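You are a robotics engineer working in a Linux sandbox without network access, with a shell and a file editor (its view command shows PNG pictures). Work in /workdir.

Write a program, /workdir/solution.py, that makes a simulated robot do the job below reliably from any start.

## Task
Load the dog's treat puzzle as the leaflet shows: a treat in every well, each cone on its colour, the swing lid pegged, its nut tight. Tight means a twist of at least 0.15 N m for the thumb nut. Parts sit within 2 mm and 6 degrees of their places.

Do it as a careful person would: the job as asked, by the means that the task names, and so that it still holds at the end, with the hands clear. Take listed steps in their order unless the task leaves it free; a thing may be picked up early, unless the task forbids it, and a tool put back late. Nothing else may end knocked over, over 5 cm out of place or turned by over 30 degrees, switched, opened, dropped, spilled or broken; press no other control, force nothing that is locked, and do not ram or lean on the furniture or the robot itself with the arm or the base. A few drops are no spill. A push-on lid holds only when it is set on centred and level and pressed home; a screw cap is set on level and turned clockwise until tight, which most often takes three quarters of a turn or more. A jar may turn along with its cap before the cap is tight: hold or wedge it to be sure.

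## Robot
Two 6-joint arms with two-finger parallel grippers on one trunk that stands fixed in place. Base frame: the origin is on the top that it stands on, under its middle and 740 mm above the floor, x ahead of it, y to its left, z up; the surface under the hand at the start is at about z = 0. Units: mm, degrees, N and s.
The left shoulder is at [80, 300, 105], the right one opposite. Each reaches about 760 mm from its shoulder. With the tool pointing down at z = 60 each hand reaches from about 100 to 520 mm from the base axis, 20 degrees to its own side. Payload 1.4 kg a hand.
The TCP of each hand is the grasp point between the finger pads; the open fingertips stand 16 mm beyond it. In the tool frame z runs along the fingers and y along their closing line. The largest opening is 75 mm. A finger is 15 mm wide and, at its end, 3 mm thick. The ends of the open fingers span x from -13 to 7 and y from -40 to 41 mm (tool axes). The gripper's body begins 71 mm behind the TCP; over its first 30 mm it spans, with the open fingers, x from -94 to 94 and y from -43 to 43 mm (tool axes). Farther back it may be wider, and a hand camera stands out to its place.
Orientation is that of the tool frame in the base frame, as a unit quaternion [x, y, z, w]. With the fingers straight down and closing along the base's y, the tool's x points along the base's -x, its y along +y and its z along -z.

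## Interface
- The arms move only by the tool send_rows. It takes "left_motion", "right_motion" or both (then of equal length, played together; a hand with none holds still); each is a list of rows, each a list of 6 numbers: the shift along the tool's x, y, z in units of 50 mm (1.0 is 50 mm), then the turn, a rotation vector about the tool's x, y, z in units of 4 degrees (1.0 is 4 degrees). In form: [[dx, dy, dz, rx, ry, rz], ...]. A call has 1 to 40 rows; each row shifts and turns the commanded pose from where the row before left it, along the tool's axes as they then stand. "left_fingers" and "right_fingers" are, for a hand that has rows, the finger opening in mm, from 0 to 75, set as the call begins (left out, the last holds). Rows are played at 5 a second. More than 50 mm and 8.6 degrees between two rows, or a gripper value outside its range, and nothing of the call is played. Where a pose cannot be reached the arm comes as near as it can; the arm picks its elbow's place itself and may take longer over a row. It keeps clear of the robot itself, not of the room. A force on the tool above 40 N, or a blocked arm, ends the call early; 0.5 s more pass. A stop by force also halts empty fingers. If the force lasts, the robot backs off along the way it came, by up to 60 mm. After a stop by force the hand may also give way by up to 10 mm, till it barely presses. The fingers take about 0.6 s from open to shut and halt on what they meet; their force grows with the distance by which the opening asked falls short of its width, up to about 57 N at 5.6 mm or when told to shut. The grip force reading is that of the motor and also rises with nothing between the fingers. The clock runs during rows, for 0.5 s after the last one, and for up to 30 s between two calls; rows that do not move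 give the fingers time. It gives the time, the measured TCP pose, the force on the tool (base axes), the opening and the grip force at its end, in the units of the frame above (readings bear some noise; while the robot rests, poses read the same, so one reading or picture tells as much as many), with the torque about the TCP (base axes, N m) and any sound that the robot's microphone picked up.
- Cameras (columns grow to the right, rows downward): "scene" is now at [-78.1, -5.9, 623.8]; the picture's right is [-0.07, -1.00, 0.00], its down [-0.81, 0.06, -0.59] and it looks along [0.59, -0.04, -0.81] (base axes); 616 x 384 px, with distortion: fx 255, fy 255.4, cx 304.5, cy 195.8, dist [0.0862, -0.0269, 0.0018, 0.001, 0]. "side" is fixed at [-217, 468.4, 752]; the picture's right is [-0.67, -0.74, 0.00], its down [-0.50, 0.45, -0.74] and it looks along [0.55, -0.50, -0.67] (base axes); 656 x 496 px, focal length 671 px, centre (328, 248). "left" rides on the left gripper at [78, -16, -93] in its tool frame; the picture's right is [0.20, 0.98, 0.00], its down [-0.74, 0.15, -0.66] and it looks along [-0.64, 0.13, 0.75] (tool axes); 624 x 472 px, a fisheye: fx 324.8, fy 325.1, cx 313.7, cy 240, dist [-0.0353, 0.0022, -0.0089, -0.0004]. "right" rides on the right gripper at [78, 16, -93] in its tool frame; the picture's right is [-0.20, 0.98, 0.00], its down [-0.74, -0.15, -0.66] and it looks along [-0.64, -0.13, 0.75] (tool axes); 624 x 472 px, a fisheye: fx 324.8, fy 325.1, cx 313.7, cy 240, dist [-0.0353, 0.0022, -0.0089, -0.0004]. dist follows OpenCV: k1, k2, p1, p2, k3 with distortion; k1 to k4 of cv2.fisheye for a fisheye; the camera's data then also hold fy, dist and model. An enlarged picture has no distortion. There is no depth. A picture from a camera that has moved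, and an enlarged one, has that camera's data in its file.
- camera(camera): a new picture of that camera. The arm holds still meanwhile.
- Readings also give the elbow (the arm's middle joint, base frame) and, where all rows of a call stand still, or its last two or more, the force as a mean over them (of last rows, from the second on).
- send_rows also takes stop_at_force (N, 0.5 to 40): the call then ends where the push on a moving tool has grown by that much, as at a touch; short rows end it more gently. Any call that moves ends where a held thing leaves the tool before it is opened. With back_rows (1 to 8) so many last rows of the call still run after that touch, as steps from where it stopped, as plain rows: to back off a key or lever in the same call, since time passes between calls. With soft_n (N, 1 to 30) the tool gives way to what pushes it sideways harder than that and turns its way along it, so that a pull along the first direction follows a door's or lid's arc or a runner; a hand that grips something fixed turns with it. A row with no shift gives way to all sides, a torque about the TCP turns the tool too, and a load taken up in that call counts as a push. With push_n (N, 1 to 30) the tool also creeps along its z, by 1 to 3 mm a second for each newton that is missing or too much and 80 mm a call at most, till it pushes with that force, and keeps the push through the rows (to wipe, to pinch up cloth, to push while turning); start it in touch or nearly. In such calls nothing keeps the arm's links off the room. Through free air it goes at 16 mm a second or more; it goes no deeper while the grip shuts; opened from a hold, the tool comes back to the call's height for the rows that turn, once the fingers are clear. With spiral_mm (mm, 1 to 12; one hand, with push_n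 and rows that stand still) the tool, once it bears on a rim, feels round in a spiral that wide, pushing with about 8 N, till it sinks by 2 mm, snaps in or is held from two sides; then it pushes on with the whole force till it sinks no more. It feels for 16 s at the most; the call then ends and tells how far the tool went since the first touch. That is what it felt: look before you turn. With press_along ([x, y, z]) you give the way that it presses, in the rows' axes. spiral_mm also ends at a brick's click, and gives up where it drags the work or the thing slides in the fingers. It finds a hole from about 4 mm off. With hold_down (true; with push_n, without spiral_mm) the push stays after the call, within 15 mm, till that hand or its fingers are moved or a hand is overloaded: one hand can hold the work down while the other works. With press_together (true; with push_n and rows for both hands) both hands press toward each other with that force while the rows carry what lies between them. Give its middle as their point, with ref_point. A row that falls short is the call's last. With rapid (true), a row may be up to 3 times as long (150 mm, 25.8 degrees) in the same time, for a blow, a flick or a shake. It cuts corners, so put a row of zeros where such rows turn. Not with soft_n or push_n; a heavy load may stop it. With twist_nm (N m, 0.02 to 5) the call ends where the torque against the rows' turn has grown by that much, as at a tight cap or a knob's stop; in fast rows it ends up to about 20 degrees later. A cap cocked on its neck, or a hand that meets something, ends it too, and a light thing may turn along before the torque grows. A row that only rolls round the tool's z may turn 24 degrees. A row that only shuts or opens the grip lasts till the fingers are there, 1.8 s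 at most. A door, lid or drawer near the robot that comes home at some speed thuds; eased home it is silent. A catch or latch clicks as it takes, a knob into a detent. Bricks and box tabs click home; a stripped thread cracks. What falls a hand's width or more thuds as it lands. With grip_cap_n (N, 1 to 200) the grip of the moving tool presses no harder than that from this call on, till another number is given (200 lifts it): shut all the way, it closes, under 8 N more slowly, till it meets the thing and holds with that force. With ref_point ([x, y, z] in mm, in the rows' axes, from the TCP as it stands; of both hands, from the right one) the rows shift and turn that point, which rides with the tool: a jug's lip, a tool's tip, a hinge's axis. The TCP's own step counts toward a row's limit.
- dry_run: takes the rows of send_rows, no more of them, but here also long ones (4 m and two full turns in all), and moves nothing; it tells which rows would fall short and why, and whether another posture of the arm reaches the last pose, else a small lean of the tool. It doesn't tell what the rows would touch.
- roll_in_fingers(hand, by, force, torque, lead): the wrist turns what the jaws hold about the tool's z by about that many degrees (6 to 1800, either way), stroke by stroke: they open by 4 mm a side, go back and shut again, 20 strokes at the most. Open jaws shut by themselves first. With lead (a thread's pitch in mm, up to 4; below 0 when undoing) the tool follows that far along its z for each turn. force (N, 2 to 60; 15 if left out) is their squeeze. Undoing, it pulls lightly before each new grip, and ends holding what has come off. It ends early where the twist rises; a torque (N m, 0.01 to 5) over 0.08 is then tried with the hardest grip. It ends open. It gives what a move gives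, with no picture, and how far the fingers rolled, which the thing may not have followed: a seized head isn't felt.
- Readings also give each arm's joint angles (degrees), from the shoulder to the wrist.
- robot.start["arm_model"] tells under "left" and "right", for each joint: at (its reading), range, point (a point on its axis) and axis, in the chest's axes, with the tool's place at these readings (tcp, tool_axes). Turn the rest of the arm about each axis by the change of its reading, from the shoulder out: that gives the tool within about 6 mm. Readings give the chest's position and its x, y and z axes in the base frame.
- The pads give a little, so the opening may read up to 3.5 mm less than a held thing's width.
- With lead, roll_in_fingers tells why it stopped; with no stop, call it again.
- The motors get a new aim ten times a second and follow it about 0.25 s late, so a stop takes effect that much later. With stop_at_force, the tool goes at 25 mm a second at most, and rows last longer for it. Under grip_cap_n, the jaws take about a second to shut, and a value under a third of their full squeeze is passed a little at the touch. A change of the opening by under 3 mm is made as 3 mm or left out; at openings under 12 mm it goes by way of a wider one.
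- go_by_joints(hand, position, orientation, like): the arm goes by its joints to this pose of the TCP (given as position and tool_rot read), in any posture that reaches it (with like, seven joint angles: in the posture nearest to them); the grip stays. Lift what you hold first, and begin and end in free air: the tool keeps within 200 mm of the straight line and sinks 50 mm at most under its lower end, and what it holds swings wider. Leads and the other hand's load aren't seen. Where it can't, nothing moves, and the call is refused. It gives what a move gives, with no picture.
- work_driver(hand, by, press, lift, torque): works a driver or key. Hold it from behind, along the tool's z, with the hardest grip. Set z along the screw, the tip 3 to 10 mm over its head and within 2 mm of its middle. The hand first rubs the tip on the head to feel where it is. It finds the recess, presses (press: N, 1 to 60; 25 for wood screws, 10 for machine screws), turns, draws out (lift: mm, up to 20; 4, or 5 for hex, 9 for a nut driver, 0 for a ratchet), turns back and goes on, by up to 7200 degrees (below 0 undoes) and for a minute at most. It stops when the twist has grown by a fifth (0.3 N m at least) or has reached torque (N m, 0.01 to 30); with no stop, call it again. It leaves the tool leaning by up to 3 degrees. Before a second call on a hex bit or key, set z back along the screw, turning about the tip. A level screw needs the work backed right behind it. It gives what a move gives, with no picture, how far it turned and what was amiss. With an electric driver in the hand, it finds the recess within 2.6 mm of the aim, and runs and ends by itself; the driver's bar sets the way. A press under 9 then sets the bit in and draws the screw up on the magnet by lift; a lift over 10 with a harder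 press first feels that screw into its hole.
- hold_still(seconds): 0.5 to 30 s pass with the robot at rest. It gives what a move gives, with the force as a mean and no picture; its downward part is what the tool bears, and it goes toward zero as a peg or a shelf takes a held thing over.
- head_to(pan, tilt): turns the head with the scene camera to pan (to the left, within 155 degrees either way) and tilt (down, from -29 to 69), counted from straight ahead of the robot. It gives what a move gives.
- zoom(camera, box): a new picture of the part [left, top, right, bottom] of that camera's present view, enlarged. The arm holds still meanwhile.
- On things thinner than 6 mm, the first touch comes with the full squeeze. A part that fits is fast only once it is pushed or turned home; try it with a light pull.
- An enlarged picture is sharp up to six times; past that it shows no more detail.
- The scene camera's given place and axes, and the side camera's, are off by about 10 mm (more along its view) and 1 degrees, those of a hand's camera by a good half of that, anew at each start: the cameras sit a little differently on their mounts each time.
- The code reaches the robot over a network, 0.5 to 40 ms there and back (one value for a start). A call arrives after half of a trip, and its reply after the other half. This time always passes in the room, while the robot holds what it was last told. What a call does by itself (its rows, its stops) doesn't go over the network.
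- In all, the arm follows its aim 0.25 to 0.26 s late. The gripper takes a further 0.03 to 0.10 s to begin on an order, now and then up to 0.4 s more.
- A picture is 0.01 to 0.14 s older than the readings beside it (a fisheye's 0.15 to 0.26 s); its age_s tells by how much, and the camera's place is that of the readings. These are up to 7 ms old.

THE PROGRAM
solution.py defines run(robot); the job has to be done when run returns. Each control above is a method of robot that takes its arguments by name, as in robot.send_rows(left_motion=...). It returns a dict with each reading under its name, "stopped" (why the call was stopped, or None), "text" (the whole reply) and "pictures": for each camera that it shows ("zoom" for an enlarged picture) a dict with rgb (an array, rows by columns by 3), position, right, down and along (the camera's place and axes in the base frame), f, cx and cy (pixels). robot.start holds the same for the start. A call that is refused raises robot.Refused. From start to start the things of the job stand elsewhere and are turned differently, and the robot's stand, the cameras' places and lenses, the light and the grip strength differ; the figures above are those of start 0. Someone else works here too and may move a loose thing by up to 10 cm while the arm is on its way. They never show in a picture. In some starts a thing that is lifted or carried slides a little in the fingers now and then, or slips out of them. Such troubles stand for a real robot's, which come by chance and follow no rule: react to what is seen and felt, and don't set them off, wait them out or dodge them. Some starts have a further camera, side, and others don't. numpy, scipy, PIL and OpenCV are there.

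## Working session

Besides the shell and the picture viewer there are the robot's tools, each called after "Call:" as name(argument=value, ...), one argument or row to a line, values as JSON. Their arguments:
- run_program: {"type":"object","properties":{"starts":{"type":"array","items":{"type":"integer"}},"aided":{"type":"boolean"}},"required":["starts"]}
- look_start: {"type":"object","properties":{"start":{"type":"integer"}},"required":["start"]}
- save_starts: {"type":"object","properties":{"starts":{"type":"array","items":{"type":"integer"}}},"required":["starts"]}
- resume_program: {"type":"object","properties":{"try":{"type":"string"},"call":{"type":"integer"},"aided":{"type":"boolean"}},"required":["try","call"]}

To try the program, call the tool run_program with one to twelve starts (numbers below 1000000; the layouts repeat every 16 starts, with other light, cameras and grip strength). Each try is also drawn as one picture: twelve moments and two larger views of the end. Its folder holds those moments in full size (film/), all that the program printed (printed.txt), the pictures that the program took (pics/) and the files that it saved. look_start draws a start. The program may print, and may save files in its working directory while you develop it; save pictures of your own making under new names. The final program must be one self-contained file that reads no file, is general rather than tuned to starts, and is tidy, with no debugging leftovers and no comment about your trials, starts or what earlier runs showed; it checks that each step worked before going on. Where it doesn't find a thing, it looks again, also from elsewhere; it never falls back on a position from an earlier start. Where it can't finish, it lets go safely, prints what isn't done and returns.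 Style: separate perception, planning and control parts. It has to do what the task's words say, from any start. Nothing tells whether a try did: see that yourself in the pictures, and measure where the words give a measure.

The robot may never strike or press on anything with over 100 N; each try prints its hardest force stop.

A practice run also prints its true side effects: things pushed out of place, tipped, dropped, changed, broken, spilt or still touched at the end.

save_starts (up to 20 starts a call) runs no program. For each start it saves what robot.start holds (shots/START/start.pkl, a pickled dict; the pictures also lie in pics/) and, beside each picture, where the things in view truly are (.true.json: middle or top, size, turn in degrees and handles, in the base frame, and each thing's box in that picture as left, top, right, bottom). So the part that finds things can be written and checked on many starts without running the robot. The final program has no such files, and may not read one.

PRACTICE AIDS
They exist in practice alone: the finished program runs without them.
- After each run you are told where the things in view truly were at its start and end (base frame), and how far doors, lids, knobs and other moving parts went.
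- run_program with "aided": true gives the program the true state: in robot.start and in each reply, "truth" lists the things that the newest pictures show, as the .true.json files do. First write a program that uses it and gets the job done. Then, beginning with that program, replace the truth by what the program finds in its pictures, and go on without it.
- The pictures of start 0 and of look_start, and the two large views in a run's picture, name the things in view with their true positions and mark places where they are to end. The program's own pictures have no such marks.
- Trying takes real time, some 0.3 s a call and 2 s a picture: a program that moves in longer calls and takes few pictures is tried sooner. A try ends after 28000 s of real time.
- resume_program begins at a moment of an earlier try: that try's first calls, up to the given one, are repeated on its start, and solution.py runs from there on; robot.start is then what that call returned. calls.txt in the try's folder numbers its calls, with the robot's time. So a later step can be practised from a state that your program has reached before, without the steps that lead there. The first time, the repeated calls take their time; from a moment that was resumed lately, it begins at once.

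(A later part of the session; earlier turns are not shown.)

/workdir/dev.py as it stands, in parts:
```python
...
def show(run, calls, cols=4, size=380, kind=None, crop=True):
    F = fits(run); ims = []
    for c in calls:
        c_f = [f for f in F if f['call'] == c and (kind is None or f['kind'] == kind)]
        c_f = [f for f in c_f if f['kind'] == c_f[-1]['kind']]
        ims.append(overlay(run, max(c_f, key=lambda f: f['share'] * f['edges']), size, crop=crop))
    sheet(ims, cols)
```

Call:
run_program(
  starts=[5,10,0],
)

```text
start 5: the program ran to its end; ended at 532 s after 329 calls; force stops 0; side effects: puzzle peg0 is still touched; picture: runs/015_start5/film.png
truly, at the start (base frame, mm): puzzle board middle [281.0, -54.0, 33.0], turned -175.0 degrees; round dog treat middle [417.0, 345.0, 12.0], turned 96.0 degrees; round dog treat middle [202.0, 86.0, 8.0], turned -40.0 degrees; round dog treat middle [107.0, 99.0, 8.0], turned -34.0 degrees; round dog treat middle [315.0, 133.0, 12.0], turned 162.0 degrees; round dog treat middle [348.0, 213.0, 12.0], turned 70.0 degrees; red hiding cone middle [363.0, 332.0, 24.0], turned -10.0 degrees; yellow hiding cone middle [441.0, 255.0, 24.0], turned 44.0 degrees; green hiding cone middle [392.0, 126.0, 24.0], turned -63.0 degrees; swing lid middle [402.0, -351.0, 10.0], turned -93.0 degrees; spacer ring middle [336.0, -268.0, 9.0], turned -93.0 degrees; locking peg middle [296.0, -366.0, 25.0], turned -93.0 degrees; locking peg middle [293.0, -428.0, 25.0], turned -93.0 degrees; thumb nut middle [279.0, -244.0, 15.0], turned 163.0 degrees; treat puzzle parts tray middle [350.0, 235.0, 6.0], turned -90.0 degrees; treat puzzle parts tray middle [342.0, -348.0, 9.0], turned -93.0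 degrees
truly, at the end (base frame, mm): puzzle board middle [281.0, -54.0, 33.0], turned -175.0 degrees; round dog treat middle [331.0, -85.0, 17.0], turned 141.0 degrees; round dog treat middle [201.0, -19.0, 17.0], turned -57.0 degrees; round dog treat middle [275.0, -12.0, 17.0], turned -19.0 degrees; round dog treat middle [236.0, -93.0, 17.0], turned -108.0 degrees; round dog treat middle [352.0, -6.0, 17.0], turned -22.0 degrees; red hiding cone middle [363.0, 332.0, 24.0], turned -10.0 degrees; yellow hiding cone middle [441.0, 255.0, 24.0], turned 44.0 degrees; green hiding cone middle [392.0, 126.0, 24.0], turned -63.0 degrees; swing lid middle [284.0, -89.0, 38.0], turned 3.0 degrees; spacer ring middle [336.0, -268.0, 9.0], turned -93.0 degrees; locking peg middle [267.0, 64.0, 97.0], turned -16.0 degrees; locking peg middle [293.0, -428.0, 25.0], turned -93.0 degrees; thumb nut middle [279.0, -244.0, 15.0], turned 163.0 degrees; teal t-shirt middle [184.0, 546.0, 46.0], its own corners (two of the hem, then the upper outer ends) [[141.0, 448.0, 2.0], [160.0, 480.0, 1.0], [224.0, 450.0, 30.0], [209.0, 450.0, 4.0]], the middle of its top edge [205.0, 605.0, 79.0], 13% lying open; treat puzzle parts tray middle [350.0, 235.0, 6.0], turned -90.0 degrees
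^^^^^^^^^^^^^^^^^^^^^^^^^^^^^^^^^^^^^^^
  File "solution.py", line 1608, in set_down
    tool = tools[arm.choose(tools, cost, f"set the {kind.name} down")]
                 ~~~~~~~~~~^^^^^^^^^^^^^^^^^^^^^^^^^^^^^^^^^^^^^^^^^^
  File "solution.py", line 1219, in choose
    raise Setback(f"the {self.side} arm has no way to {purpose}")
<run_path>.Setback: the right arm has no way to set the peg down

start 10: the program ran to its end; ended at 597 s after 370 calls; force stops 0; side effects: puzzle peg1 is still touched; picture: runs/015_start10/film.png
truly, at the start (base frame, mm): puzzle board middle [354.0, 47.0, 33.0], turned -172.0 degrees; round dog treat middle [259.0, 490.0, 12.0], turned -156.0 degrees; round dog treat middle [182.0, 404.0, 8.0], turned -118.0 degrees; round dog treat middle [265.0, 394.0, 12.0], turned -117.0 degrees; round dog treat middle [306.0, 471.0, 12.0], turned 50.0 degrees; round dog treat middle [485.0, 416.0, 8.0], turned -56.0 degrees; red hiding cone middle [445.0, 483.0, 24.0], turned -173.0 degrees; yellow hiding cone middle [342.0, 290.0, 24.0], turned -19.0 degrees; green hiding cone middle [428.0, 277.0, 24.0], turned 64.0 degrees; swing lid middle [421.0, -210.0, 10.0], turned -95.0 degrees; spacer ring middle [359.0, -124.0, 9.0], turned -95.0 degrees; locking peg middle [315.0, -220.0, 25.0], turned -95.0 degrees; locking peg middle [310.0, -282.0, 25.0], turned -95.0 degrees; thumb nut middle [117.0, -120.0, 11.0], turned -165.0 degrees; treat puzzle parts tray middle [362.0, -205.0, 9.0], turned -95.0 degrees; teal t-shirt middle [184.0, 696.0, 46.0], its own corners (two of the hem, then the upper outer ends) [[141.0, 598.0, 2.0], [160.0, 630.0, 1.0], [224.0, 600.0, 30.0], [209.0, 600.0, 4.0]], the middle of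 its top edge [205.0, 755.0, 79.0], 13% lying open
truly, at the end (base frame, mm): puzzle board middle [275.0, 49.0, 33.0], turned -172.0 degrees; round dog treat middle [327.0, 17.0, 17.0], turned 172.0 degrees; round dog treat middle [194.0, 80.0, 17.0], turned 120.0 degrees; round dog treat middle [344.0, 100.0, 17.0], turned 142.0 degrees; round dog treat middle [271.0, 90.0, 17.0], turned -54.0 degrees; round dog treat middle [231.0, 5.0, 17.0], turned -49.0 degrees; red hiding cone middle [445.0, 483.0, 24.0], turned -173.0 degrees; yellow hiding cone middle [342.0, 290.0, 24.0], turned -20.0 degrees; green hiding cone middle [428.0, 277.0, 24.0], turned 64.0 degrees; swing lid middle [280.0, 12.0, 38.0], turned -172.0 degrees; spacer ring middle [359.0, -124.0, 9.0], turned -95.0 degrees; locking peg middle [315.0, -220.0, 25.0], turned -95.0 degrees; locking peg middle [191.0, -3.0, 104.0], turned -43.0 degrees; thumb nut middle [117.0, -120.0, 11.0], turned -165.0 degrees; teal t-shirt middle [184.0, 696.0, 46.0], its own corners (two of the hem, then the upper outer ends) [[141.0, 598.0, 2.0], [160.0, 630.0, 1.0], [224.0, 600.0, 30.0], [209.0, 600.0, 4.0]], the middle of its top edge [205.0, 755.0, 79.0], 13% lying open; treat puzzle parts tray middle [362.0, -205.0, 9.0], turned -95.0 degrees
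^^^^^^^^^^^^^^^^^^^^^^^^^^^^^^^^^^^^^^^
  File "solution.py", line 1608, in set_down
    tool = tools[arm.choose(tools, cost, f"set the {kind.name} down")]
                 ~~~~~~~~~~^^^^^^^^^^^^^^^^^^^^^^^^^^^^^^^^^^^^^^^^^^
  File "solution.py", line 1219, in choose
    raise Setback(f"the {self.side} arm has no way to {purpose}")
<run_path>.Setback: the right arm has no way to set the peg down

start 0: the program ran to its end; ended at 525 s after 317 calls; force stops 0; side effects: puzzle peg1 is still touched; picture: runs/015_start0/film.png
truly, at the start (base frame, mm): puzzle board middle [373.0, -61.0, 33.0], turned 75.0 degrees; round dog treat middle [276.0, 318.0, 12.0], turned -85.0 degrees; round dog treat middle [176.0, 90.0, 8.0], turned 75.0 degrees; round dog treat middle [258.0, 191.0, 12.0], turned 173.0 degrees; round dog treat middle [347.0, 158.0, 12.0], turned -3.0 degrees; round dog treat middle [353.0, 327.0, 12.0], turned 6.0 degrees; red hiding cone middle [412.0, 329.0, 24.0], turned -85.0 degrees; yellow hiding cone middle [367.0, 262.0, 24.0], turned -87.0 degrees; green hiding cone middle [444.0, 267.0, 24.0], turned -180.0 degrees; swing lid middle [404.0, -368.0, 10.0], turned -96.0 degrees; spacer ring middle [343.0, -281.0, 9.0], turned -96.0 degrees; locking peg middle [297.0, -377.0, 25.0], turned -96.0 degrees; locking peg middle [290.0, -438.0, 25.0], turned -96.0 degrees; thumb nut middle [263.0, -272.0, 15.0], turned 110.0 degrees; treat puzzle parts tray middle [357.0, 244.0, 6.0], turned -85.0 degrees; treat puzzle parts tray middle [344.0, -362.0, 9.0], turned -96.0 degrees
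truly, at the end (base frame, mm): puzzle board middle [374.0, -60.0, 33.0], turned 75.0 degrees; round dog treat middle [434.0, 1.0, 17.0], turned 122.0 degrees; round dog treat middle [392.0, -144.0, 17.0], turned 29.0 degrees; round dog treat middle [410.0, -70.0, 17.0], turned 31.0 degrees; round dog treat middle [351.0, -4.0, 17.0], turned -22.0 degrees; round dog treat middle [326.0, -99.0, 17.0], turned 60.0 degrees; red hiding cone middle [412.0, 329.0, 24.0], turned -85.0 degrees; yellow hiding cone middle [367.0, 262.0, 24.0], turned -87.0 degrees; green hiding cone middle [444.0, 267.0, 24.0], turned -180.0 degrees; swing lid middle [339.0, -52.0, 38.0], turned 74.0 degrees; spacer ring middle [343.0, -281.0, 9.0], turned -96.0 degrees; locking peg middle [297.0, -377.0, 25.0], turned -96.0 degrees; locking peg middle [318.0, -138.0, 106.0], turned -33.0 degrees; thumb nut middle [263.0, -271.0, 15.0], turned 110.0 degrees; teal t-shirt middle [184.0, 546.0, 46.0], its own corners (two of the hem, then the upper outer ends) [[141.0, 448.0, 2.0], [160.0, 480.0, 1.0], [224.0, 450.0, 30.0], [209.0, 450.0, 4.0]], the middle of its top edge [205.0, 605.0, 79.0], 13% lying open; treat puzzle parts tray middle [344.0, -362.0, 9.0], turned -96.0 degrees
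    self.set_down(arm, free_spots(self.table, arm.held))
    ~~~~~~~~~~~~~^^^^^^^^^^^^^^^^^^^^^^^^^^^^^^^^^^^^^^^
  File "solution.py", line 1605, in set_down
    self.lookout.see_load(arm)
    ~~~~~~~~~~~~~~~~~~~~~^^^^^
  File "solution.py", line 1454, in see_load
    raise Setback(f"the {kind.name} cannot be made out in the fingers")
<run_path>.Setback: the peg cannot be made out in the fingers
```

```bash
cd /workdir && ls runs/015_start5 | head -20; cut -c1-220 runs/015_start5/trace.txt | head -190
```

```text
calls.txt
ck_124.pkl
ck_159.pkl
ck_191.pkl
ck_227.pkl
ck_265.pkl
ck_60.pkl
ck_91.pkl
film
film.png
fits.pkl
pics
printed.txt
solution.py
trace.txt
[5 10s] locate_board q=0.90/734/1 [ 12.1  -1.2 -16.4   0.6  -0.1  -1.3]
[8 20s] locate_board q=0.79/649/1 [ 3.2 -4.6  0.2  1.6 -1.9 -2.2]
[11 26s] locate_board q=0.85/697/4 [ 6.5 -7.5 14.7 -1.  -2.8  1.2]
[14 32s] locate_board q=0.79/649/1 [-0.6  1.2  8.4 -0.1 -3.1 -0.6]
[17 37s] locate_board q=0.99/810/1 [ 3.2  2.2 -1.1  0.3 -3.   0.5]
[20 43s] locate_board q=0.76/624/4 [-6.7 -8.3 14.7 -1.4 -2.6 -1.2]
[23 49s] locate_board q=0.64/523/4 [ 0.2  5.7  5.9 -0.2 -2.7 -0.2]
[26 55s] locate_board q=0.96/779/4 [ 4.5 -2.4 11.2 -0.8 -2.5  0.8]
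[26 55s] calibrate misfit 0.94 board [270.9 -59.9  32. ] -175.7 dq [-0.1  0.6 -0.8  1.6 -2.7 -0.3] slip [-2.1 -0.3 -0.7  0.5 -0.3 -0.7] stand [ 0.   0.  -9.   0.4 -0.8  0. ]
[30 72s] locate_board q=0.86/709/1 [-3.6  2.5  1.9 -1.2  0.3  1.1]
[33 77s] locate_board q=0.69/565/1 [-0.3  0.2  5.7 -1.1  0.3  0.1]
[36 83s] locate_board q=0.89/727/1 [-2.7 -2.2  0.3 -1.5  0.6  0. ]
[39 89s] locate_board q=0.72/587/1 [ 6.4  2.4  4.5 -1.7  0.   0.3]
[42 94s] locate_board q=0.74/606/1 [-2.2 -0.1 -0.7 -1.6  0.1 -0.3]
[45 100s] locate_board q=0.77/630/1 [-3.8 -1.7  1.2 -1.8  0.8  0.2]
[48 105s] locate_board q=0.78/638/1 [-1.1 -0.6 -3.2 -1.8  0.9 -0.2]
[48 105s] calibrate misfit 0.54 board [284. -49.  32.] -174.7 dq [-0.1  0.6 -0.2 -1.3 -1.3  0.3] slip [ 1.3  1.1  0.7 -0.4 -0.2  0. ] stand [ 0.  -0.  -4.2 -0.1 -0.7  0. ]
[51 112s] locate_board q=0.90/734/1 [ 12.1  -1.2 -16.4   0.6  -0.1  -1.3]
[52 112s] get_bearings board [277.4 -54.4] -175.2 trays [[347.5, 232.5], [337.5, -347.5]] leaflet [505.  -72.5] err [-7.3 -6.4 16.3 -0.6  0.1  0.1]
[54 112s] locate_board q=0.90/737/1 [-0.   0.5 -0.  -0.  -0.  -1.2]
[60 112s] survey thumb nut(272,-243|0.0|L89) treat(199,86|0.0) treat(104,100|0.0) thumb nut(134,679|4.1|L89) thumb nut(94,490|3.0|L89) swing lid(398,-354|0.0) peg(289,-364|0.5) peg(285,-426|0.6) spacer(331,-269|0.0) trea
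[60 112s] plan_move ==== left treat from [199.4  85.6   0. ] to (75.0, -40.0) cost 1.1
[63 121s] locate_resting treat q=0.95/105/1 [-0.6  0.6  0.   0.  -0.  -0. ] at [198.8  84.5   0. ] lean 0
[67 127s] settle [-0.6  0.6  0.2  0.2  0.3 -0.1] trim [ 0.  -0.2  0.   0.2 -0.2  0.1]
[68 127s] locate_resting treat q=0.94/105/1 [ 1.  -0.1 -0.6 -0.   0.  -0. ] at [199.8  84.3  -0.5] lean 0
[70 130s] lower left 1.3 [0.1 0. ]
[71 132s] grip width 23.8 hold [ 0.1 -0.  21.8] tilt 0 q [ 58.  10. 117.  52.  92.   3.]
[76 137s] locate_held treat q=0.84/49/7 [-3.1  0.3 -0.4  0.  -0.3 -0. ]
[77 137s] locate_board q=0.92/578/1 [-1.3 -0.5  0.5 -0.   0.  -0.1]
[80 143s] settle [ 0.4 -0.2 -1.4 -0.   0.  -0.1] trim [ 0.  -0.1  0.2 -0.1 -0.2 -0.1]
[81 143s] locate_held treat q=0.95/57/1 [-0.2  0.2  0.3 -0.  -0.2 -0. ]
[82 143s] locate_board q=0.88/546/1 [ 0.6 -0.1  0.4  0.1  0.   0.1]
[85 153s] settle [ 0.1  0.1  0.7  0.  -0.  -0. ] trim [ 0.1 -0.1  0.1  0.  -0.1 -0.1]
[86 154s] lower left 1.2 [-0.2  0.1]
[90 158s] locate_board q=0.91/589/1 [0.1 0.9 0.6 0.  0.1 0.1]
[91 158s] locate_placed treat q=0.92/56/1 [ 1.9 -1.7  1.2 -0.  -0.   0. ]
[91 158s] inspect True
[91 158s] plan_move ==== left treat from [104.1  99.6   0. ] to (0.0, -40.0) cost 1.2
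[94 161s] locate_resting treat q=0.90/100/1 [-0.7  0.2 -0.1  0.  -0.   0. ] at [102.1  97.7  -0.1] lean 0
[98 168s] settle [ 0.1 -0.5  0.5 -0.1 -0.2  0.2] trim [ 0.1 -0.1  0.   0.1  0.   0.2]
[99 168s] locate_resting treat q=0.97/109/1 [ 1.  -0.3 -0.6  0.   0.   0. ] at [103.1  97.4  -0.8] lean 0
[101 170s] lower left 0.1 [-0.8  0.6]
[102 173s] grip width 23.8 hold [ 0.7  0.  20.6] tilt 0 q [ 80.  -0. 128.  50.  92.  -6.]
[107 178s] locate_held treat q=0.95/55/1 [-2.8  0.5  0.4 -0.  -0.1  0. ]
[108 178s] locate_board q=0.92/647/1 [ 0.6  0.7  0.  -0.1 -0.   0.1]
[111 184s] settle [-0.   0.9 -1.7  0.3  0.3 -0.1] trim [ 0.1  0.1  0.   0.2 -0.   0. ]
[112 184s] locate_held treat q=0.95/55/1 [ 0.1 -0.2 -0.1  0.  -0.1  0. ]
[113 184s] locate_board q=0.97/588/1 [-0.6 -1.4  0.4 -0.  -0.1 -0.2]
[117 197s] settle [ 0.3 -0.1 -0.5 -0.1 -0.1  0.1] trim [ 0.2 -0.1  0.2 -0.   0.   0.3]
[119 200s] lower left 2.0 [0.1 0. ]
[123 204s] locate_board q=0.90/642/1 [ 0.  -0.4  1.9 -0.2 -0.4  0.1]
[124 204s] locate_placed treat q=0.97/57/1 [ 2.  -2.2  1.  -0.  -0.   0. ]
[124 204s] inspect True
[124 204s] plan_move ==== left treat from [346.  212.4   4. ] to (-75.0, -40.0) cost 1.4
[127 207s] locate_resting treat q=1.00/111/1 [-0.4 -0.2 -0.6 -0.  -0.  -0. ] at [347.  212.2   3.4] lean 0
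[131 213s] settle [-0.  -0.3 -1.  -0.1  0.  -0.2] trim [ 0.3 -0.   0.3 -0.2 -0.   0.1]
[132 213s] locate_resting treat q=0.96/107/1 [ 0.2 -0.2  0.6  0.  -0.   0. ] at [347.2 212.    4. ] lean 0
[134 216s] lower left 1.4 [ 0.2 -0.3]
[135 218s] grip width 23.4 hold [-0.2  0.  21.9] tilt 0 q [ 19.  19. 105.  55.  92.  -4.]
[140 225s] locate_held treat q=1.00/61/1 [-1.1  0.4  0.1 -0.  -0.4  0. ]
[141 225s] locate_board q=0.92/632/1 [-0.1  1.1  0.2 -0.1 -0.2 -0.2]
[146 238s] settle [ 0.   0.2  0.3  0.4  0.1 -0.2] trim [ 0.1 -0.1  0.2 -0.2 -0.   0.1]
[147 238s] locate_held treat q=0.97/60/1 [ 0.1 -0.2  0.1  0.  -0.2  0. ]
[148 238s] locate_board q=0.89/576/1 [ 0.9  0.4  0.5 -0.1 -0.3  0.2]
[152 251s] settle [ 0.  -0.7  0.1 -0.2 -0.   0.1] trim [ 0.1  0.3 -0.5  0.2 -0.1  0.1]
[154 253s] lower left 3.5 [-0.9  1.1]
[158 258s] locate_board q=0.90/633/1 [-0.5 -0.4  0.4 -0.1 -0.3 -0.1]
[159 258s] locate_placed treat q=0.88/61/4 [-0.8 -1.6  1.9 -0.   0.  -0. ]
[159 258s] inspect True
[159 258s] plan_move ==== left treat from [312.4 132.3   4. ] to (48.0, 36.0) cost 1.4
[162 260s] locate_resting treat q=1.00/111/1 [-0.3  0.3 -0.8 -0.  -0.  -0. ] at [313.3 132.1   3.2] lean 0
[166 266s] settle [-0.6  0.7 -2.   0.  -0.  -0.1] trim [ 0.1  0.2 -0.  -0.3 -0.   0.1]
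[167 266s] locate_resting treat q=0.99/111/1 [ 0.3 -0.5  0.3  0.  -0.   0. ] at [313.6 131.5   3.5] lean 0
[169 269s] lower left 0.1 [-0.2  0.4]
[170 271s] grip width 23.8 hold [ 0.5 -0.  20.6] tilt 0 q [ 39.  18. 106.  54.  92. -31.]
[176 279s] locate_held treat q=1.00/61/1 [-1.2  0.4  0.5 -0.1  0.1  0. ]
[177 279s] locate_board q=0.91/487/1 [-0.4 -1.5  0.9 -0.2  0.1 -0. ]
[180 285s] settle [ 1.  -0.4  2.  -0.1  0.   0.2] trim [-0.   0.3 -0.5  0.1 -0.1  0.1]
[181 285s] locate_held treat q=1.00/61/1 [ 0.2 -0.   0.  -0.   0.1  0. ]
[182 285s] locate_board q=0.75/409/1 [ 0.9  0.2  0.9 -0.1  0.1  0.1]
[184 292s] settle [-0.3  0.1  0.3 -0.2 -0.  -0. ] trim [-0.   0.3 -0.2 -0.  -0.1  0. ]
[186 293s] lower left -0.9 [-0.3 -0.3]
[190 298s] locate_board q=0.89/469/1 [-0.4  0.3  1.  -0.1  0.1 -0. ]
[191 298s] locate_placed treat q=0.97/76/1 [-0.1 -0.2  1.6 -0.  -0.   0. ]
[191 298s] inspect True
[191 298s] plan_move ==== left treat from [418.8 343.7   4. ] to (-48.0, 36.0) cost 3.1
[194 302s] locate_resting treat q=0.99/110/1 [ 0.3 -1.3  0.6  0.  -0.  -0. ] at [416.5 346.    4.6] lean 0
[199 314s] settle [ 0.6 -1.4  1.2  0.  -0.1 -0.2] trim [ 0.2 -0.1  0.5 -0.2  0.1  0.2]
[200 314s] locate_resting treat q=0.99/110/1 [-0.9 -0.3  0.2  0.  -0.   0. ] at [415.6 345.7   4.8] lean 0
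[202 317s] lower left 1.4 [ 0.5 -0.2]
[203 319s] grip width 24.1 hold [-1.5 -0.  22.3] tilt 5 q [-6. 36. 80. 68. 93. -2.]
[209 327s] locate_held treat q=0.98/65/1 [-0.1  0.4  1.7 -0.1  0.1 -0. ]
[210 327s] locate_board q=0.94/618/1 [-0.1  0.   1.2 -0.2  0.1 -0. ]
[214 336s] settle [ 0.  -0.4  1.3 -0.3 -0.4 -0.1] trim [ 0.1  0.  -0.3 -0.1  0.1  0.2]
[215 336s] locate_held treat q=1.00/68/1 [ 0.1 -0.1 -0.  -0.   0.2 -0. ]
[216 336s] locate_board q=0.90/544/1 [ 0.6  0.1  1.2 -0.3 -0.  -0. ]
[220 349s] settle [ 0.7 -0.1 -1.7 -0.1  0.1  0.1] trim [ 0.1  0.2 -0.4 -0.  -0.   0.2]
[222 351s] lower left -1.5 [1.2 0.4]
[226 356s] locate_board q=0.92/620/1 [ 0.6  0.7  1.5 -0.3  0.   0.1]
[227 356s] locate_placed treat q=0.82/66/4 [ 1.   0.2  1.8 -0.   0.  -0. ]
[227 356s] inspect True
[227 356s] plan_move ==== right swing lid from [ 397.5 -354.1    4. ] to (0.0, 36.0) cost 1.5
[231 366s] locate_resting swing lid q=0.91/231/1 [-1.   1.1 -1.9 -0.  -0.   0.2] at [ 396.6 -353.     2.1] lean 0
[235 372s] settle [-0.4  0.2 -0.6  0.  -0.1  0.1] trim [ 0.1  0.1  0.2 -0.2  0.1  0.1]
[236 372s] locate_resting swing lid q=0.88/228/2 [ 0.  -0.9  0.4  0.  -0.  -0.1] at [ 396.6 -353.9    2.4] lean 0
[238 375s] lower left 0.2 [-0.5  0.9]
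[239 377s] grip width 44.6 hold [ 0.9 -0.  18.7] tilt 0 q [-15.  22. 102.  57.  91.  77.]
[245 385s] locate_held swing lid q=0.82/178/7 [-0.1  0.4  3.8 -0.3 -0.6  0. ]
[246 385s] locate_board q=0.85/277/1 [-2.5  0.3  0.2 -0.  -0.   0.1]
[251 395s] settle [-0.1  0.2  0.8  0.   0.1  0.2] trim [ 0.3  0.  -0.3  0.2  0.   0.3]
[252 395s] locate_held swing lid q=0.78/175/7 [-0.3 -0.2  0.2 -0.2  0.1  0.1]
[253 395s] locate_board q=0.75/277/1 [ 0.7 -0.7  0.3 -0.   0.  -0.1]
[256 405s] settle [ 0.5  0.1  0.1  0.2  0.1 -0.3] trim [ 0.1 -0.2  0.1 -0.1 -0.1  0.1]
[261 411s] lower left 1.3 [-0.3 -0.2]
[265 416s] locate_board q=0.69/362/1 [-0.5  0.2 -0.1  0.   0.1  0.1]
[265 416s] locate_placed swing lid q=0.85/218/4 [ 0.2 -0.3 -0.4  0.  -0.1  0.1]
[265 416s] inspect True
[265 416s] plan_move ==== right peg from [ 288.5 -364.3    4. ] to (90.0, 36.0) cost 1.4
[268 419s] locate_resting peg q=0.95/103/1 [ 0.8 -0.8 -0.4 -0.   0.  -0. ] at [ 290.4 -369.1    3.6] lean 0
[272 425s] settle [-0.6 -1.  -0.8 -0.   0.3  0.1] trim [-0.   0.   0.   0.  -0.  -0.1]
[273 425s] locate_resting peg q=0.97/109/1 [ 0.5  1.   0.  -0.   0.  -0. ] at [ 290.9 -368.     3.7] lean 0
[276 428s] lower left 1.1 [-0.5 -0.1]
[277 431s] grip width 20.9 hold [ 0.6 -0.1 43.1] tilt 0 q [-15.   8. 114.  60.  91.   1.]
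[282 437s] locate_held peg q=0.65/51/7 [-0.7  0.2 -2.   0.2 -0.6 -0. ]
[283 437s] locate_board q=0.86/377/1 [ 0.4  0.4  0.3 -0.   0.1  0. ]
[283 437s] locate_placed swing lid q=0.90/166/4 [-1.2 -2.  -0.9 -4.3  2.4 -0.1]
[286 443s] settle [-0.8  0.6  0.3 -0.  -0.  -0. ] trim [0.2 0.  0.  0.1 0.  0.1]
[287 443s] locate_held peg q=0.65/30/7 [ -5.1  -0.1  -6.4   1.5 -17.2  -0.1]
[288 443s] locate_board q=0.74/314/1 [ 0.  -0.4  0.1 -0.1  0.2  0. ]
[288 443s] locate_placed swing lid q=0.75/143/4 [-0.4 -1.7 -1.5 -0.   0.3  0.3]
[290 448s] settle [-0.4  0.2 -0.6  0.2  0.3  0.1] trim [ 0.2  0.   0.1 -0.  -0.2 -0.1]
[291 448s] locate_held peg q=0.84/37/7 [-0.3 -0.1 -1.1  0.8 -1.6  0.2]
[292 448s] locate_board q=0.48/264/4 [-0.7 -0.2  0.4  0.   0.2  0.1]
[292 448s] locate_placed swing lid q=0.61/135/4 [ 0.3 -0.4 -0.5  0.  -0.   0.1]
[296 462s] settle [-0.2  0.  -1.6 -0.2 -0.1 -0.1] trim [ 0.2  0.5  0.6 -0.5 -0.6  0.2]
[297 462s] locate_held peg q=0.86/42/7 [ 0.1 -0.3 -0.1  0.1  0.   0. ]
[298 462s] locate_board q=0.49/269/4 [-0.7  0.4  0.2 -0.   0.2  0.1]
[298 462s] locate_placed swing lid q=0.58/130/4 [ 0.1 -0.1 -0.6  0.  -0.1  0.4]
[302 477s] settle [ 0.4  0.2 -2.   0.2 -0.   0. ] trim [ 0.3  0.9  1.3 -1.3 -0.7  0.3]
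[303 478s] lower left 31.4 [0.2 0.9]
[304 494s] send_rows | right joints allow a turn about the tool's z of: [120.0, -120.0] the right tool went since the first touch: [0.4, 0.6, -0.3]
[305 496s] lower left 31.2 [1.3 1.4]
[306 512s] send_rows | right joints allow a turn about the tool's z of: [120.0, -120.0] the right tool went since the first touch: [0.4, 0.7, -0.1]
[307 513s] lower left 30.9 [ 0.3 -0.5]
[307 513s] SETBACK the peg does not go into its place
[309 516s] SETBACK the right arm has no way to bring the peg to its place
[311 519s] SETBACK the right arm has no way to bring the peg to its place
[314 521s] locate_held peg q=0.81/64/7 [ 5.3  0.6  7.3 -2.3 18.9  0.1]
[314 521s] SETBACK the right arm has no way to set the peg down
[317 523s] locate_held peg q=0.80/63/7 [ 0.  -0.1  0.2  0.   0.1  0. ]
[317 523s] SETBACK the right arm has no way to set the peg down
[320 526s] locate_held peg q=0.78/61/7 [ 0.  -0.3 -0.1  0.2 -0.   0. ]
[320 526s] SETBACK the right arm has no way to set the peg down
[323 528s] locate_held peg q=0.76/59/7 [ 0.3 -0.1  0.1  0.   0.   0. ]
[323 528s] SETBACK the right arm has no way to set the peg down
[326 531s] locate_held peg q=0.58/45/7 [-0.2 -0.  -0.1  0.  -0.   0. ]
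[326 531s] SETBACK the right arm has no way to set the peg down
[328 532s] locate_held peg q=0.75/33/7 [ -5.4   0.2  -6.9   1.  -18.2  -0.2]
[328 532s] SETBACK the right arm has no way to set the peg down
[329 532s] locate_held peg q=0.73/32/7 [ 0.1 -0.  -0.1  0.1  0.1  0. ]
[329 532s] SETBACK the right arm has no way to set the peg down
[329 532s] Traceback (most recent call last):
  File "solution.py", line 1760, in run
    try: _resumed(robot, _restore(robot, _zl.decompress(_b64.b64decode(_RESUME)))) if _RESUME else _run(robot)
                                                                                                   ~~~~^^^^^^^
  File "solution.py", line 1680, in run
    Job(robot).run()
    ~~~~~~~~~~~~~~^^
  File "solution.py", line 1676, in run
    self.work()
    ~~~~~~~~~^^
  File "solution.py", line 1670, in work
    self.do_step(step)
    ~~~~~~~~~~~~^^^^^^
  File "solution.py", line 1659, in do_step
    self.recover(places)
    ~~~~~~~~~~~~^^^^^^^^
  File "solution.py", line 1643, in recover
    self.free_hands()
    ~~~~~~~~~~~~~~~^^
  File "solution.py", line 1639, in free_hands
    self.set_down(arm, free_spots(self.table, arm.held))
    ~~~~~~~~~~~~~^^^^^^^^^^^^^^^^^^^^^^^^^^^^^^^^^^^^^^^
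  File "solution.py", line 1608, in set_down
    tool = tools[arm.choose(tools, cost, f"set the {kind.name} down")]
                 ~~~~~~~~~~^^^^^^^^^^^^^^^^^^^^^^^^^^^^^^^^^^^^^^^^^^
  File "solution.py", line 1219, in choose
    raise Setback(f"the {self.side} arm has no way to {purpose}")
<run_path>.Setback: the right arm has no way to set the peg down
```

```bash
cd /workdir && cat > tmp/s.py <<'E'
exec(open('dev.py').read())
run=sys.argv[1]; kind=None; cols=4; size=380; crop=True
args=sys.argv[2:]
calls=[]
for a in args:
    if a.isdigit(): calls.append(int(a))
    elif a=='full': crop=False; size=620; cols=3
    else: kind=a.replace('_',' ')
show('runs/'+run,calls,cols,size,kind,crop)
E
PYTHONPATH=.:$PYTHONPATH python3 tmp/s.py 015_start5 peg 273 282 287 291 297 314 326 328; grep -n "peg" runs/015_start10/trace.txt | cut -c1-200 | head -24;  grep -n "peg" runs/015_start0/trace.txt | cut -c1-200 | head -24
```

```text
39:[109 228s] survey thumb nut(117,-125|0.0) treat(268,389|0.0) treat(263,485|0.0) treat(185,400|0.0) peg(309,-224|0.3) peg(303,-286|0.3) spacer(357,-130|0.0) treat(489,410|0.0) treat(309,465|0.0) red
120:[306 512s] search thumb nut(117,-125|0.0) spacer(357,-130|0.0) red cone(448,477|0.0|L179) yellow cone(344,284|0.0|L180) green cone(430,271|0.0|L179) swing lid(418,-222|0.0) peg(327,-261|1.4|L89) s
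139:[343 570s] plan_move ==== right peg from [ 305.7 -287.6    4. ] to (90.0, 36.0) cost 0.8
140:[346 574s] locate_resting peg q=0.94/102/1 [ 1.1 -0.6 -0.3 -0.  -0.  -0. ] at [ 306.2 -288.7    3.7] lean 0
142:[352 582s] locate_resting peg q=0.97/109/1 [-0.4  0.2  1.3 -0.1  0.  -0. ] at [ 305.9 -288.5    5. ] lean 0
145:[362 595s] locate_held peg q=0.77/36/7 [ -5.7   0.6  -7.4   0.6 -18.4  -0. ]
148:[363 595s] SETBACK the right arm has no way to bring the peg to its place
149:[363 595s] SETBACK the right arm has no way to bring the peg to its place
150:[363 595s] SETBACK the right arm has no way to bring the peg to its place
151:[364 595s] locate_held peg q=0.86/43/7 [-1.  -0.5 -2.3  1.1 -3.4  0.3]
152:[364 595s] SETBACK the right arm has no way to set the peg down
153:[365 595s] locate_held peg q=0.87/40/7 [0.3 0.  0.1 0.  0.  0. ]
154:[365 595s] SETBACK the right arm has no way to set the peg down
155:[366 595s] locate_held peg q=0.89/42/7 [ 0.  -0.   0.1  0.1  0.1  0. ]
156:[366 595s] SETBACK the right arm has no way to set the peg down
157:[367 595s] locate_held peg q=0.87/41/7 [-0.  -0.1  0.1  0.1  0.1  0.1]
158:[367 595s] SETBACK the right arm has no way to set the peg down
159:[368 595s] locate_held peg q=0.87/41/7 [-0.  -0.1  0.1  0.1  0.1  0.1]
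160:[368 595s] SETBACK the right arm has no way to set the peg down
161:[369 595s] locate_held peg q=0.87/41/7 [ 0.  -0.1  0.1  0.1  0.1  0.1]
162:[369 595s] SETBACK the right arm has no way to set the peg down
163:[370 595s] locate_held peg q=0.87/41/7 [ 0.  -0.1  0.1  0.1  0.1  0.1]
164:[370 595s] SETBACK the right arm has no way to set the peg down
192:<run_path>.Setback: the right arm has no way to set the peg down
21:[60 118s] survey peg(283,-375|0.7) thumb nut(257,-275|0.0) treat(249,191|0.0) treat(167,90|0.0) treat(267,318|0.0) thumb nut(86,495|3.7|L89) swing lid(393,-370|0.0) peg(277,-436|0.6) spacer(332,-28
131:[285 494s] plan_move ==== right peg from [ 276.9 -435.6    4. ] to (-90.0, 36.0) cost 1.5
132:[289 500s] locate_resting peg q=0.91/98/1 [ 0.6 -1.   0.3 -0.   0.   0. ] at [ 281.9 -442.4    4.3] lean 0
134:[296 509s] locate_resting peg q=1.00/112/1 [-0.4 -0.1  1.5  0.   0.  -0. ] at [ 281.5 -442.6    5.8] lean 0
137:[304 520s] locate_held peg NONE q=0.51/39/7 
138:[304 520s] SETBACK the peg cannot be made out in the fingers
139:[307 522s] locate_held peg NONE q=0.50/39/7 
140:[307 522s] SETBACK the peg cannot be made out in the fingers
141:[310 523s] locate_held peg NONE q=0.51/40/7 
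142:[310 523s] SETBACK the peg cannot be made out in the fingers
143:[311 523s] locate_held peg NONE q=0.51/39/7 
144:[311 523s] SETBACK the peg cannot be made out in the fingers
145:[312 523s] locate_held peg NONE q=0.49/37/7 
146:[312 523s] SETBACK the peg cannot be made out in the fingers
147:[313 523s] locate_held peg NONE q=0.51/39/7 
148:[313 523s] SETBACK the peg cannot be made out in the fingers
149:[314 523s] locate_held peg NONE q=0.51/39/7 
150:[314 523s] SETBACK the peg cannot be made out in the fingers
151:[315 523s] locate_held peg NONE q=0.50/39/7 
152:[315 523s] SETBACK the peg cannot be made out in the fingers
153:[316 523s] locate_held peg NONE q=0.50/38/7 
154:[316 523s] SETBACK the peg cannot be made out in the fingers
155:[317 523s] locate_held peg NONE q=0.51/39/7 
156:[317 523s] SETBACK the peg cannot be made out in the fingers
```

View /workdir/tmp/m.png

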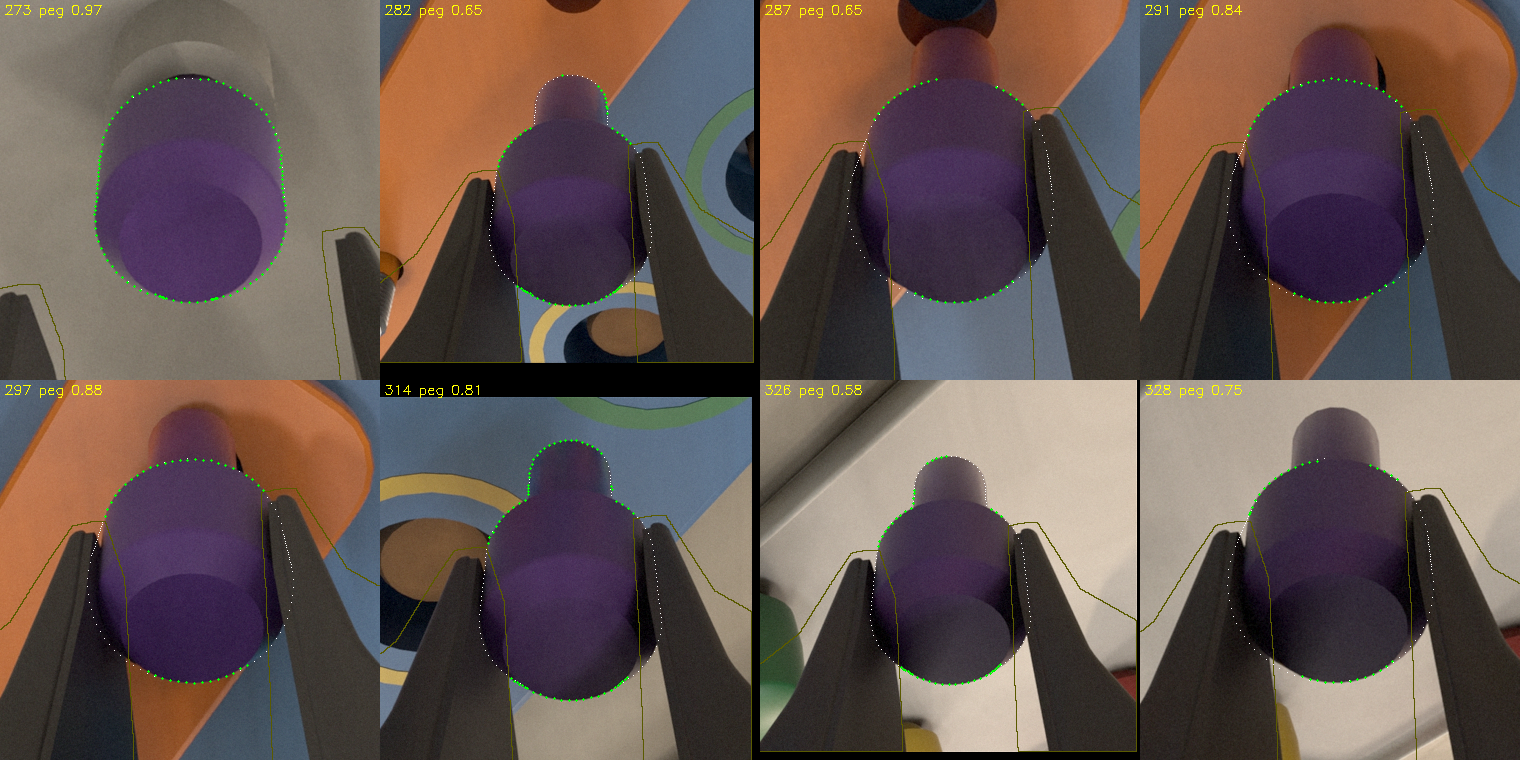

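```bash
cd /workdir && PYTHONPATH=.:$PYTHONPATH python3 tmp/s.py 015_start5 treat 68 76 81 91 99 107 112 124 200 209 215 227; grep -E "locate_held treat|locate_placed treat|grip" runs/015_start10/trace.txt runs/015_start0/trace.txt | cut -c10-150
```

```text
start10/trace.txt:[120 246s] grip width 23.7 hold [-0.2  0.  20.8] tilt 0 q [-43. -10. 138.  54.  92.  23.]
start10/trace.txt:[125 253s] locate_held treat q=0.77/48/7 [-3.3 -0.   1.6 -0.2 -0.3  0. ]
start10/trace.txt:[131 263s] locate_held treat q=0.93/57/1 [ 0.3  0.2 -0.3 -0.  -0.2  0. ]
start10/trace.txt:[141 276s] locate_placed treat q=0.94/66/1 [-0.  -1.8  0.9 -0.   0.  -0. ]
start10/trace.txt:[153 295s] grip width 23.7 hold [ 0.5  0.  20.8] tilt 0 q [-33.  21. 103.  58.  92.  -2.]
start10/trace.txt:[159 304s] locate_held treat q=0.92/58/1 [-3.   0.2  1.8  0.  -0.2  0. ]
start10/trace.txt:[165 312s] locate_held treat q=0.95/59/1 [-0.1  0.1 -0.2  0.  -0.2  0. ]
start10/trace.txt:[177 332s] locate_placed treat q=0.92/61/1 [-2.  -2.3  1.5 -0.  -0.   0. ]
start10/trace.txt:[189 351s] grip width 23.7 hold [ 0.7  0.  20.7] tilt 0 q [-22.   6. 122.  55.  92.  -6.]
start10/trace.txt:[194 358s] locate_held treat q=0.98/60/1 [-2.8  0.1  1.   0.  -0.2  0. ]
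start10/trace.txt:[200 367s] locate_held treat q=0.95/60/1 [ 0.   0.2 -0.2 -0.  -0.1 -0. ]
start10/trace.txt:[209 377s] locate_placed treat q=0.96/67/1 [-0.5 -1.9  1.6 -0.  -0.  -0. ]
start10/trace.txt:[221 396s] grip width 23.7 hold [ 0.2  0.  20. ] tilt 5 q [-14.  49.  58.  70.  91. -15.]
start10/trace.txt:[227 404s] locate_held treat q=1.00/61/1 [-2.2  0.3  0.8  0.  -0.3 -0. ]
start10/trace.txt:[234 414s] locate_held treat q=0.90/56/1 [-0.3 -0.3  0.2  0.  -0.4 -0. ]
start10/trace.txt:[243 424s] locate_placed treat q=0.97/60/1 [ 1.6  1.1  1.  -0.  -0.  -0. ]
start10/trace.txt:[255 443s] grip width 24.1 hold [-1.1 -0.  19.6] tilt 0 q [-47.  13. 113.  56.  92.  36.]
start10/trace.txt:[261 451s] locate_held treat q=0.98/61/1 [-2.7  0.2  1.1 -0.   0.2  0. ]
start10/trace.txt:[267 461s] locate_held treat q=1.00/63/1 [-0.  -0.4 -0.1 -0.  -0.1 -0. ]
start10/trace.txt:[276 470s] locate_placed treat q=1.00/66/1 [0.1 2.2 1.3 0.  0.  0. ]
start10/trace.txt:[317 530s] grip width 44.8 hold [-0.7 -0.  18.7] tilt 0 q [ 20.  28.  93.  57.  89. -59.]
start10/trace.txt:[356 588s] grip width 20.7 hold [-0.  -0.  41.8] tilt 0 q [  5.   6. 116.  57.  89.  -5.]
start0/trace.txt:[72 145s] grip width 23.7 hold [ 0.3  0.  20.8] tilt 0 q [77. 42. 69. 64. 91.  1.]
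start0/trace.txt:[77 151s] locate_held treat q=1.00/65/1 [-0.2 -0.   0.5 -0.  -0.3  0. ]
start0/trace.txt:[82 157s] locate_held treat q=0.89/57/7 [-0.1  0.1 -0.  -0.  -0.2  0. ]
start0/trace.txt:[91 167s] locate_placed treat q=0.93/70/1 [-0.8  0.1  1.1  0.  -0.   0. ]
start0/trace.txt:[104 189s] grip width 23.7 hold [ 2.2  0.  21.3] tilt 5 q [ 26.  20. 103.  52.  90.  -4.]
start0/trace.txt:[110 195s] locate_held treat q=1.00/65/1 [-1.3  0.3 -0.2 -0.  -0.2  0. ]
start0/trace.txt:[116 204s] locate_held treat q=1.00/65/1 [-0.1  0.   0.   0.  -0.1  0. ]
start0/trace.txt:[127 221s] locate_placed treat q=0.94/60/1 [ 1.1  1.2  1.7  0.   0.  -0. ]
start0/trace.txt:[138 236s] grip width 23.9 hold [-0.4  0.  21.8] tilt 5 q [ -5.  24. 100.  62.  90.  -3.]
start0/trace.txt:[143 243s] locate_held treat q=0.98/58/1 [-1.9  0.6 -0.7 -0.1 -0.  -0. ]
start0/trace.txt:[148 248s] locate_held treat q=1.00/59/1 [-0.  -0.1  0.1 -0.   0.1 -0. ]
start0/trace.txt:[160 268s] locate_placed treat q=0.97/74/1 [-1.9 -0.1  1.8  0.  -0.  -0. ]
start0/trace.txt:[171 284s] grip width 23.4 hold [-1.6  0.  21.1] tilt 5 q [ -3.   8. 121.  58.  91.  -5.]
start0/trace.txt:[176 293s] locate_held treat q=1.00/58/1 [-1.2  0.4  0.9  0.  -0.   0. ]
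start0/trace.txt:[181 298s] locate_held treat q=0.95/56/1 [-0.1 -0.3  0.3  0.1 -0.   0. ]
start0/trace.txt:[193 319s] locate_placed treat q=0.99/71/1 [ 0.9 -2.5  1.5 -0.   0.   0. ]
start0/trace.txt:[204 342s] grip width 23.7 hold [-0.3  0.  21. ] tilt 0 q [ 24.   4. 124.  53.  90.  28.]
start0/trace.txt:[207 345s] locate_held treat q=1.00/59/1 [-1.6  0.3  0.9 -0.   0.1 -0. ]
start0/trace.txt:[228 384s] grip width 23.7 hold [ 0.9 -0.  22.9] tilt 0 q [75. 36. 79. 59. 91. -0.]
start0/trace.txt:[233 390s] locate_held treat q=0.98/62/1 [-1.7  0.1 -1.2  0.  -0.2 -0. ]
start0/trace.txt:[238 396s] locate_held treat q=0.87/55/7 [ 0.1  0.1 -0.   0.   0.   0. ]
start0/trace.txt:[247 406s] locate_placed treat q=0.95/61/1 [ 0.2  2.4  1.5  0.   0.  -0. ]
start0/trace.txt:[258 420s] grip width 44.7 hold [ 0.1 -0.  19.2] tilt 1 q [-19.  18. 106.  51.  91.  77.]
start0/trace.txt:[299 514s] grip width 20.8 hold [ 0.8  0.  43.4] tilt 0 q [-33.   8. 113.  54.  91.  -0.]
```

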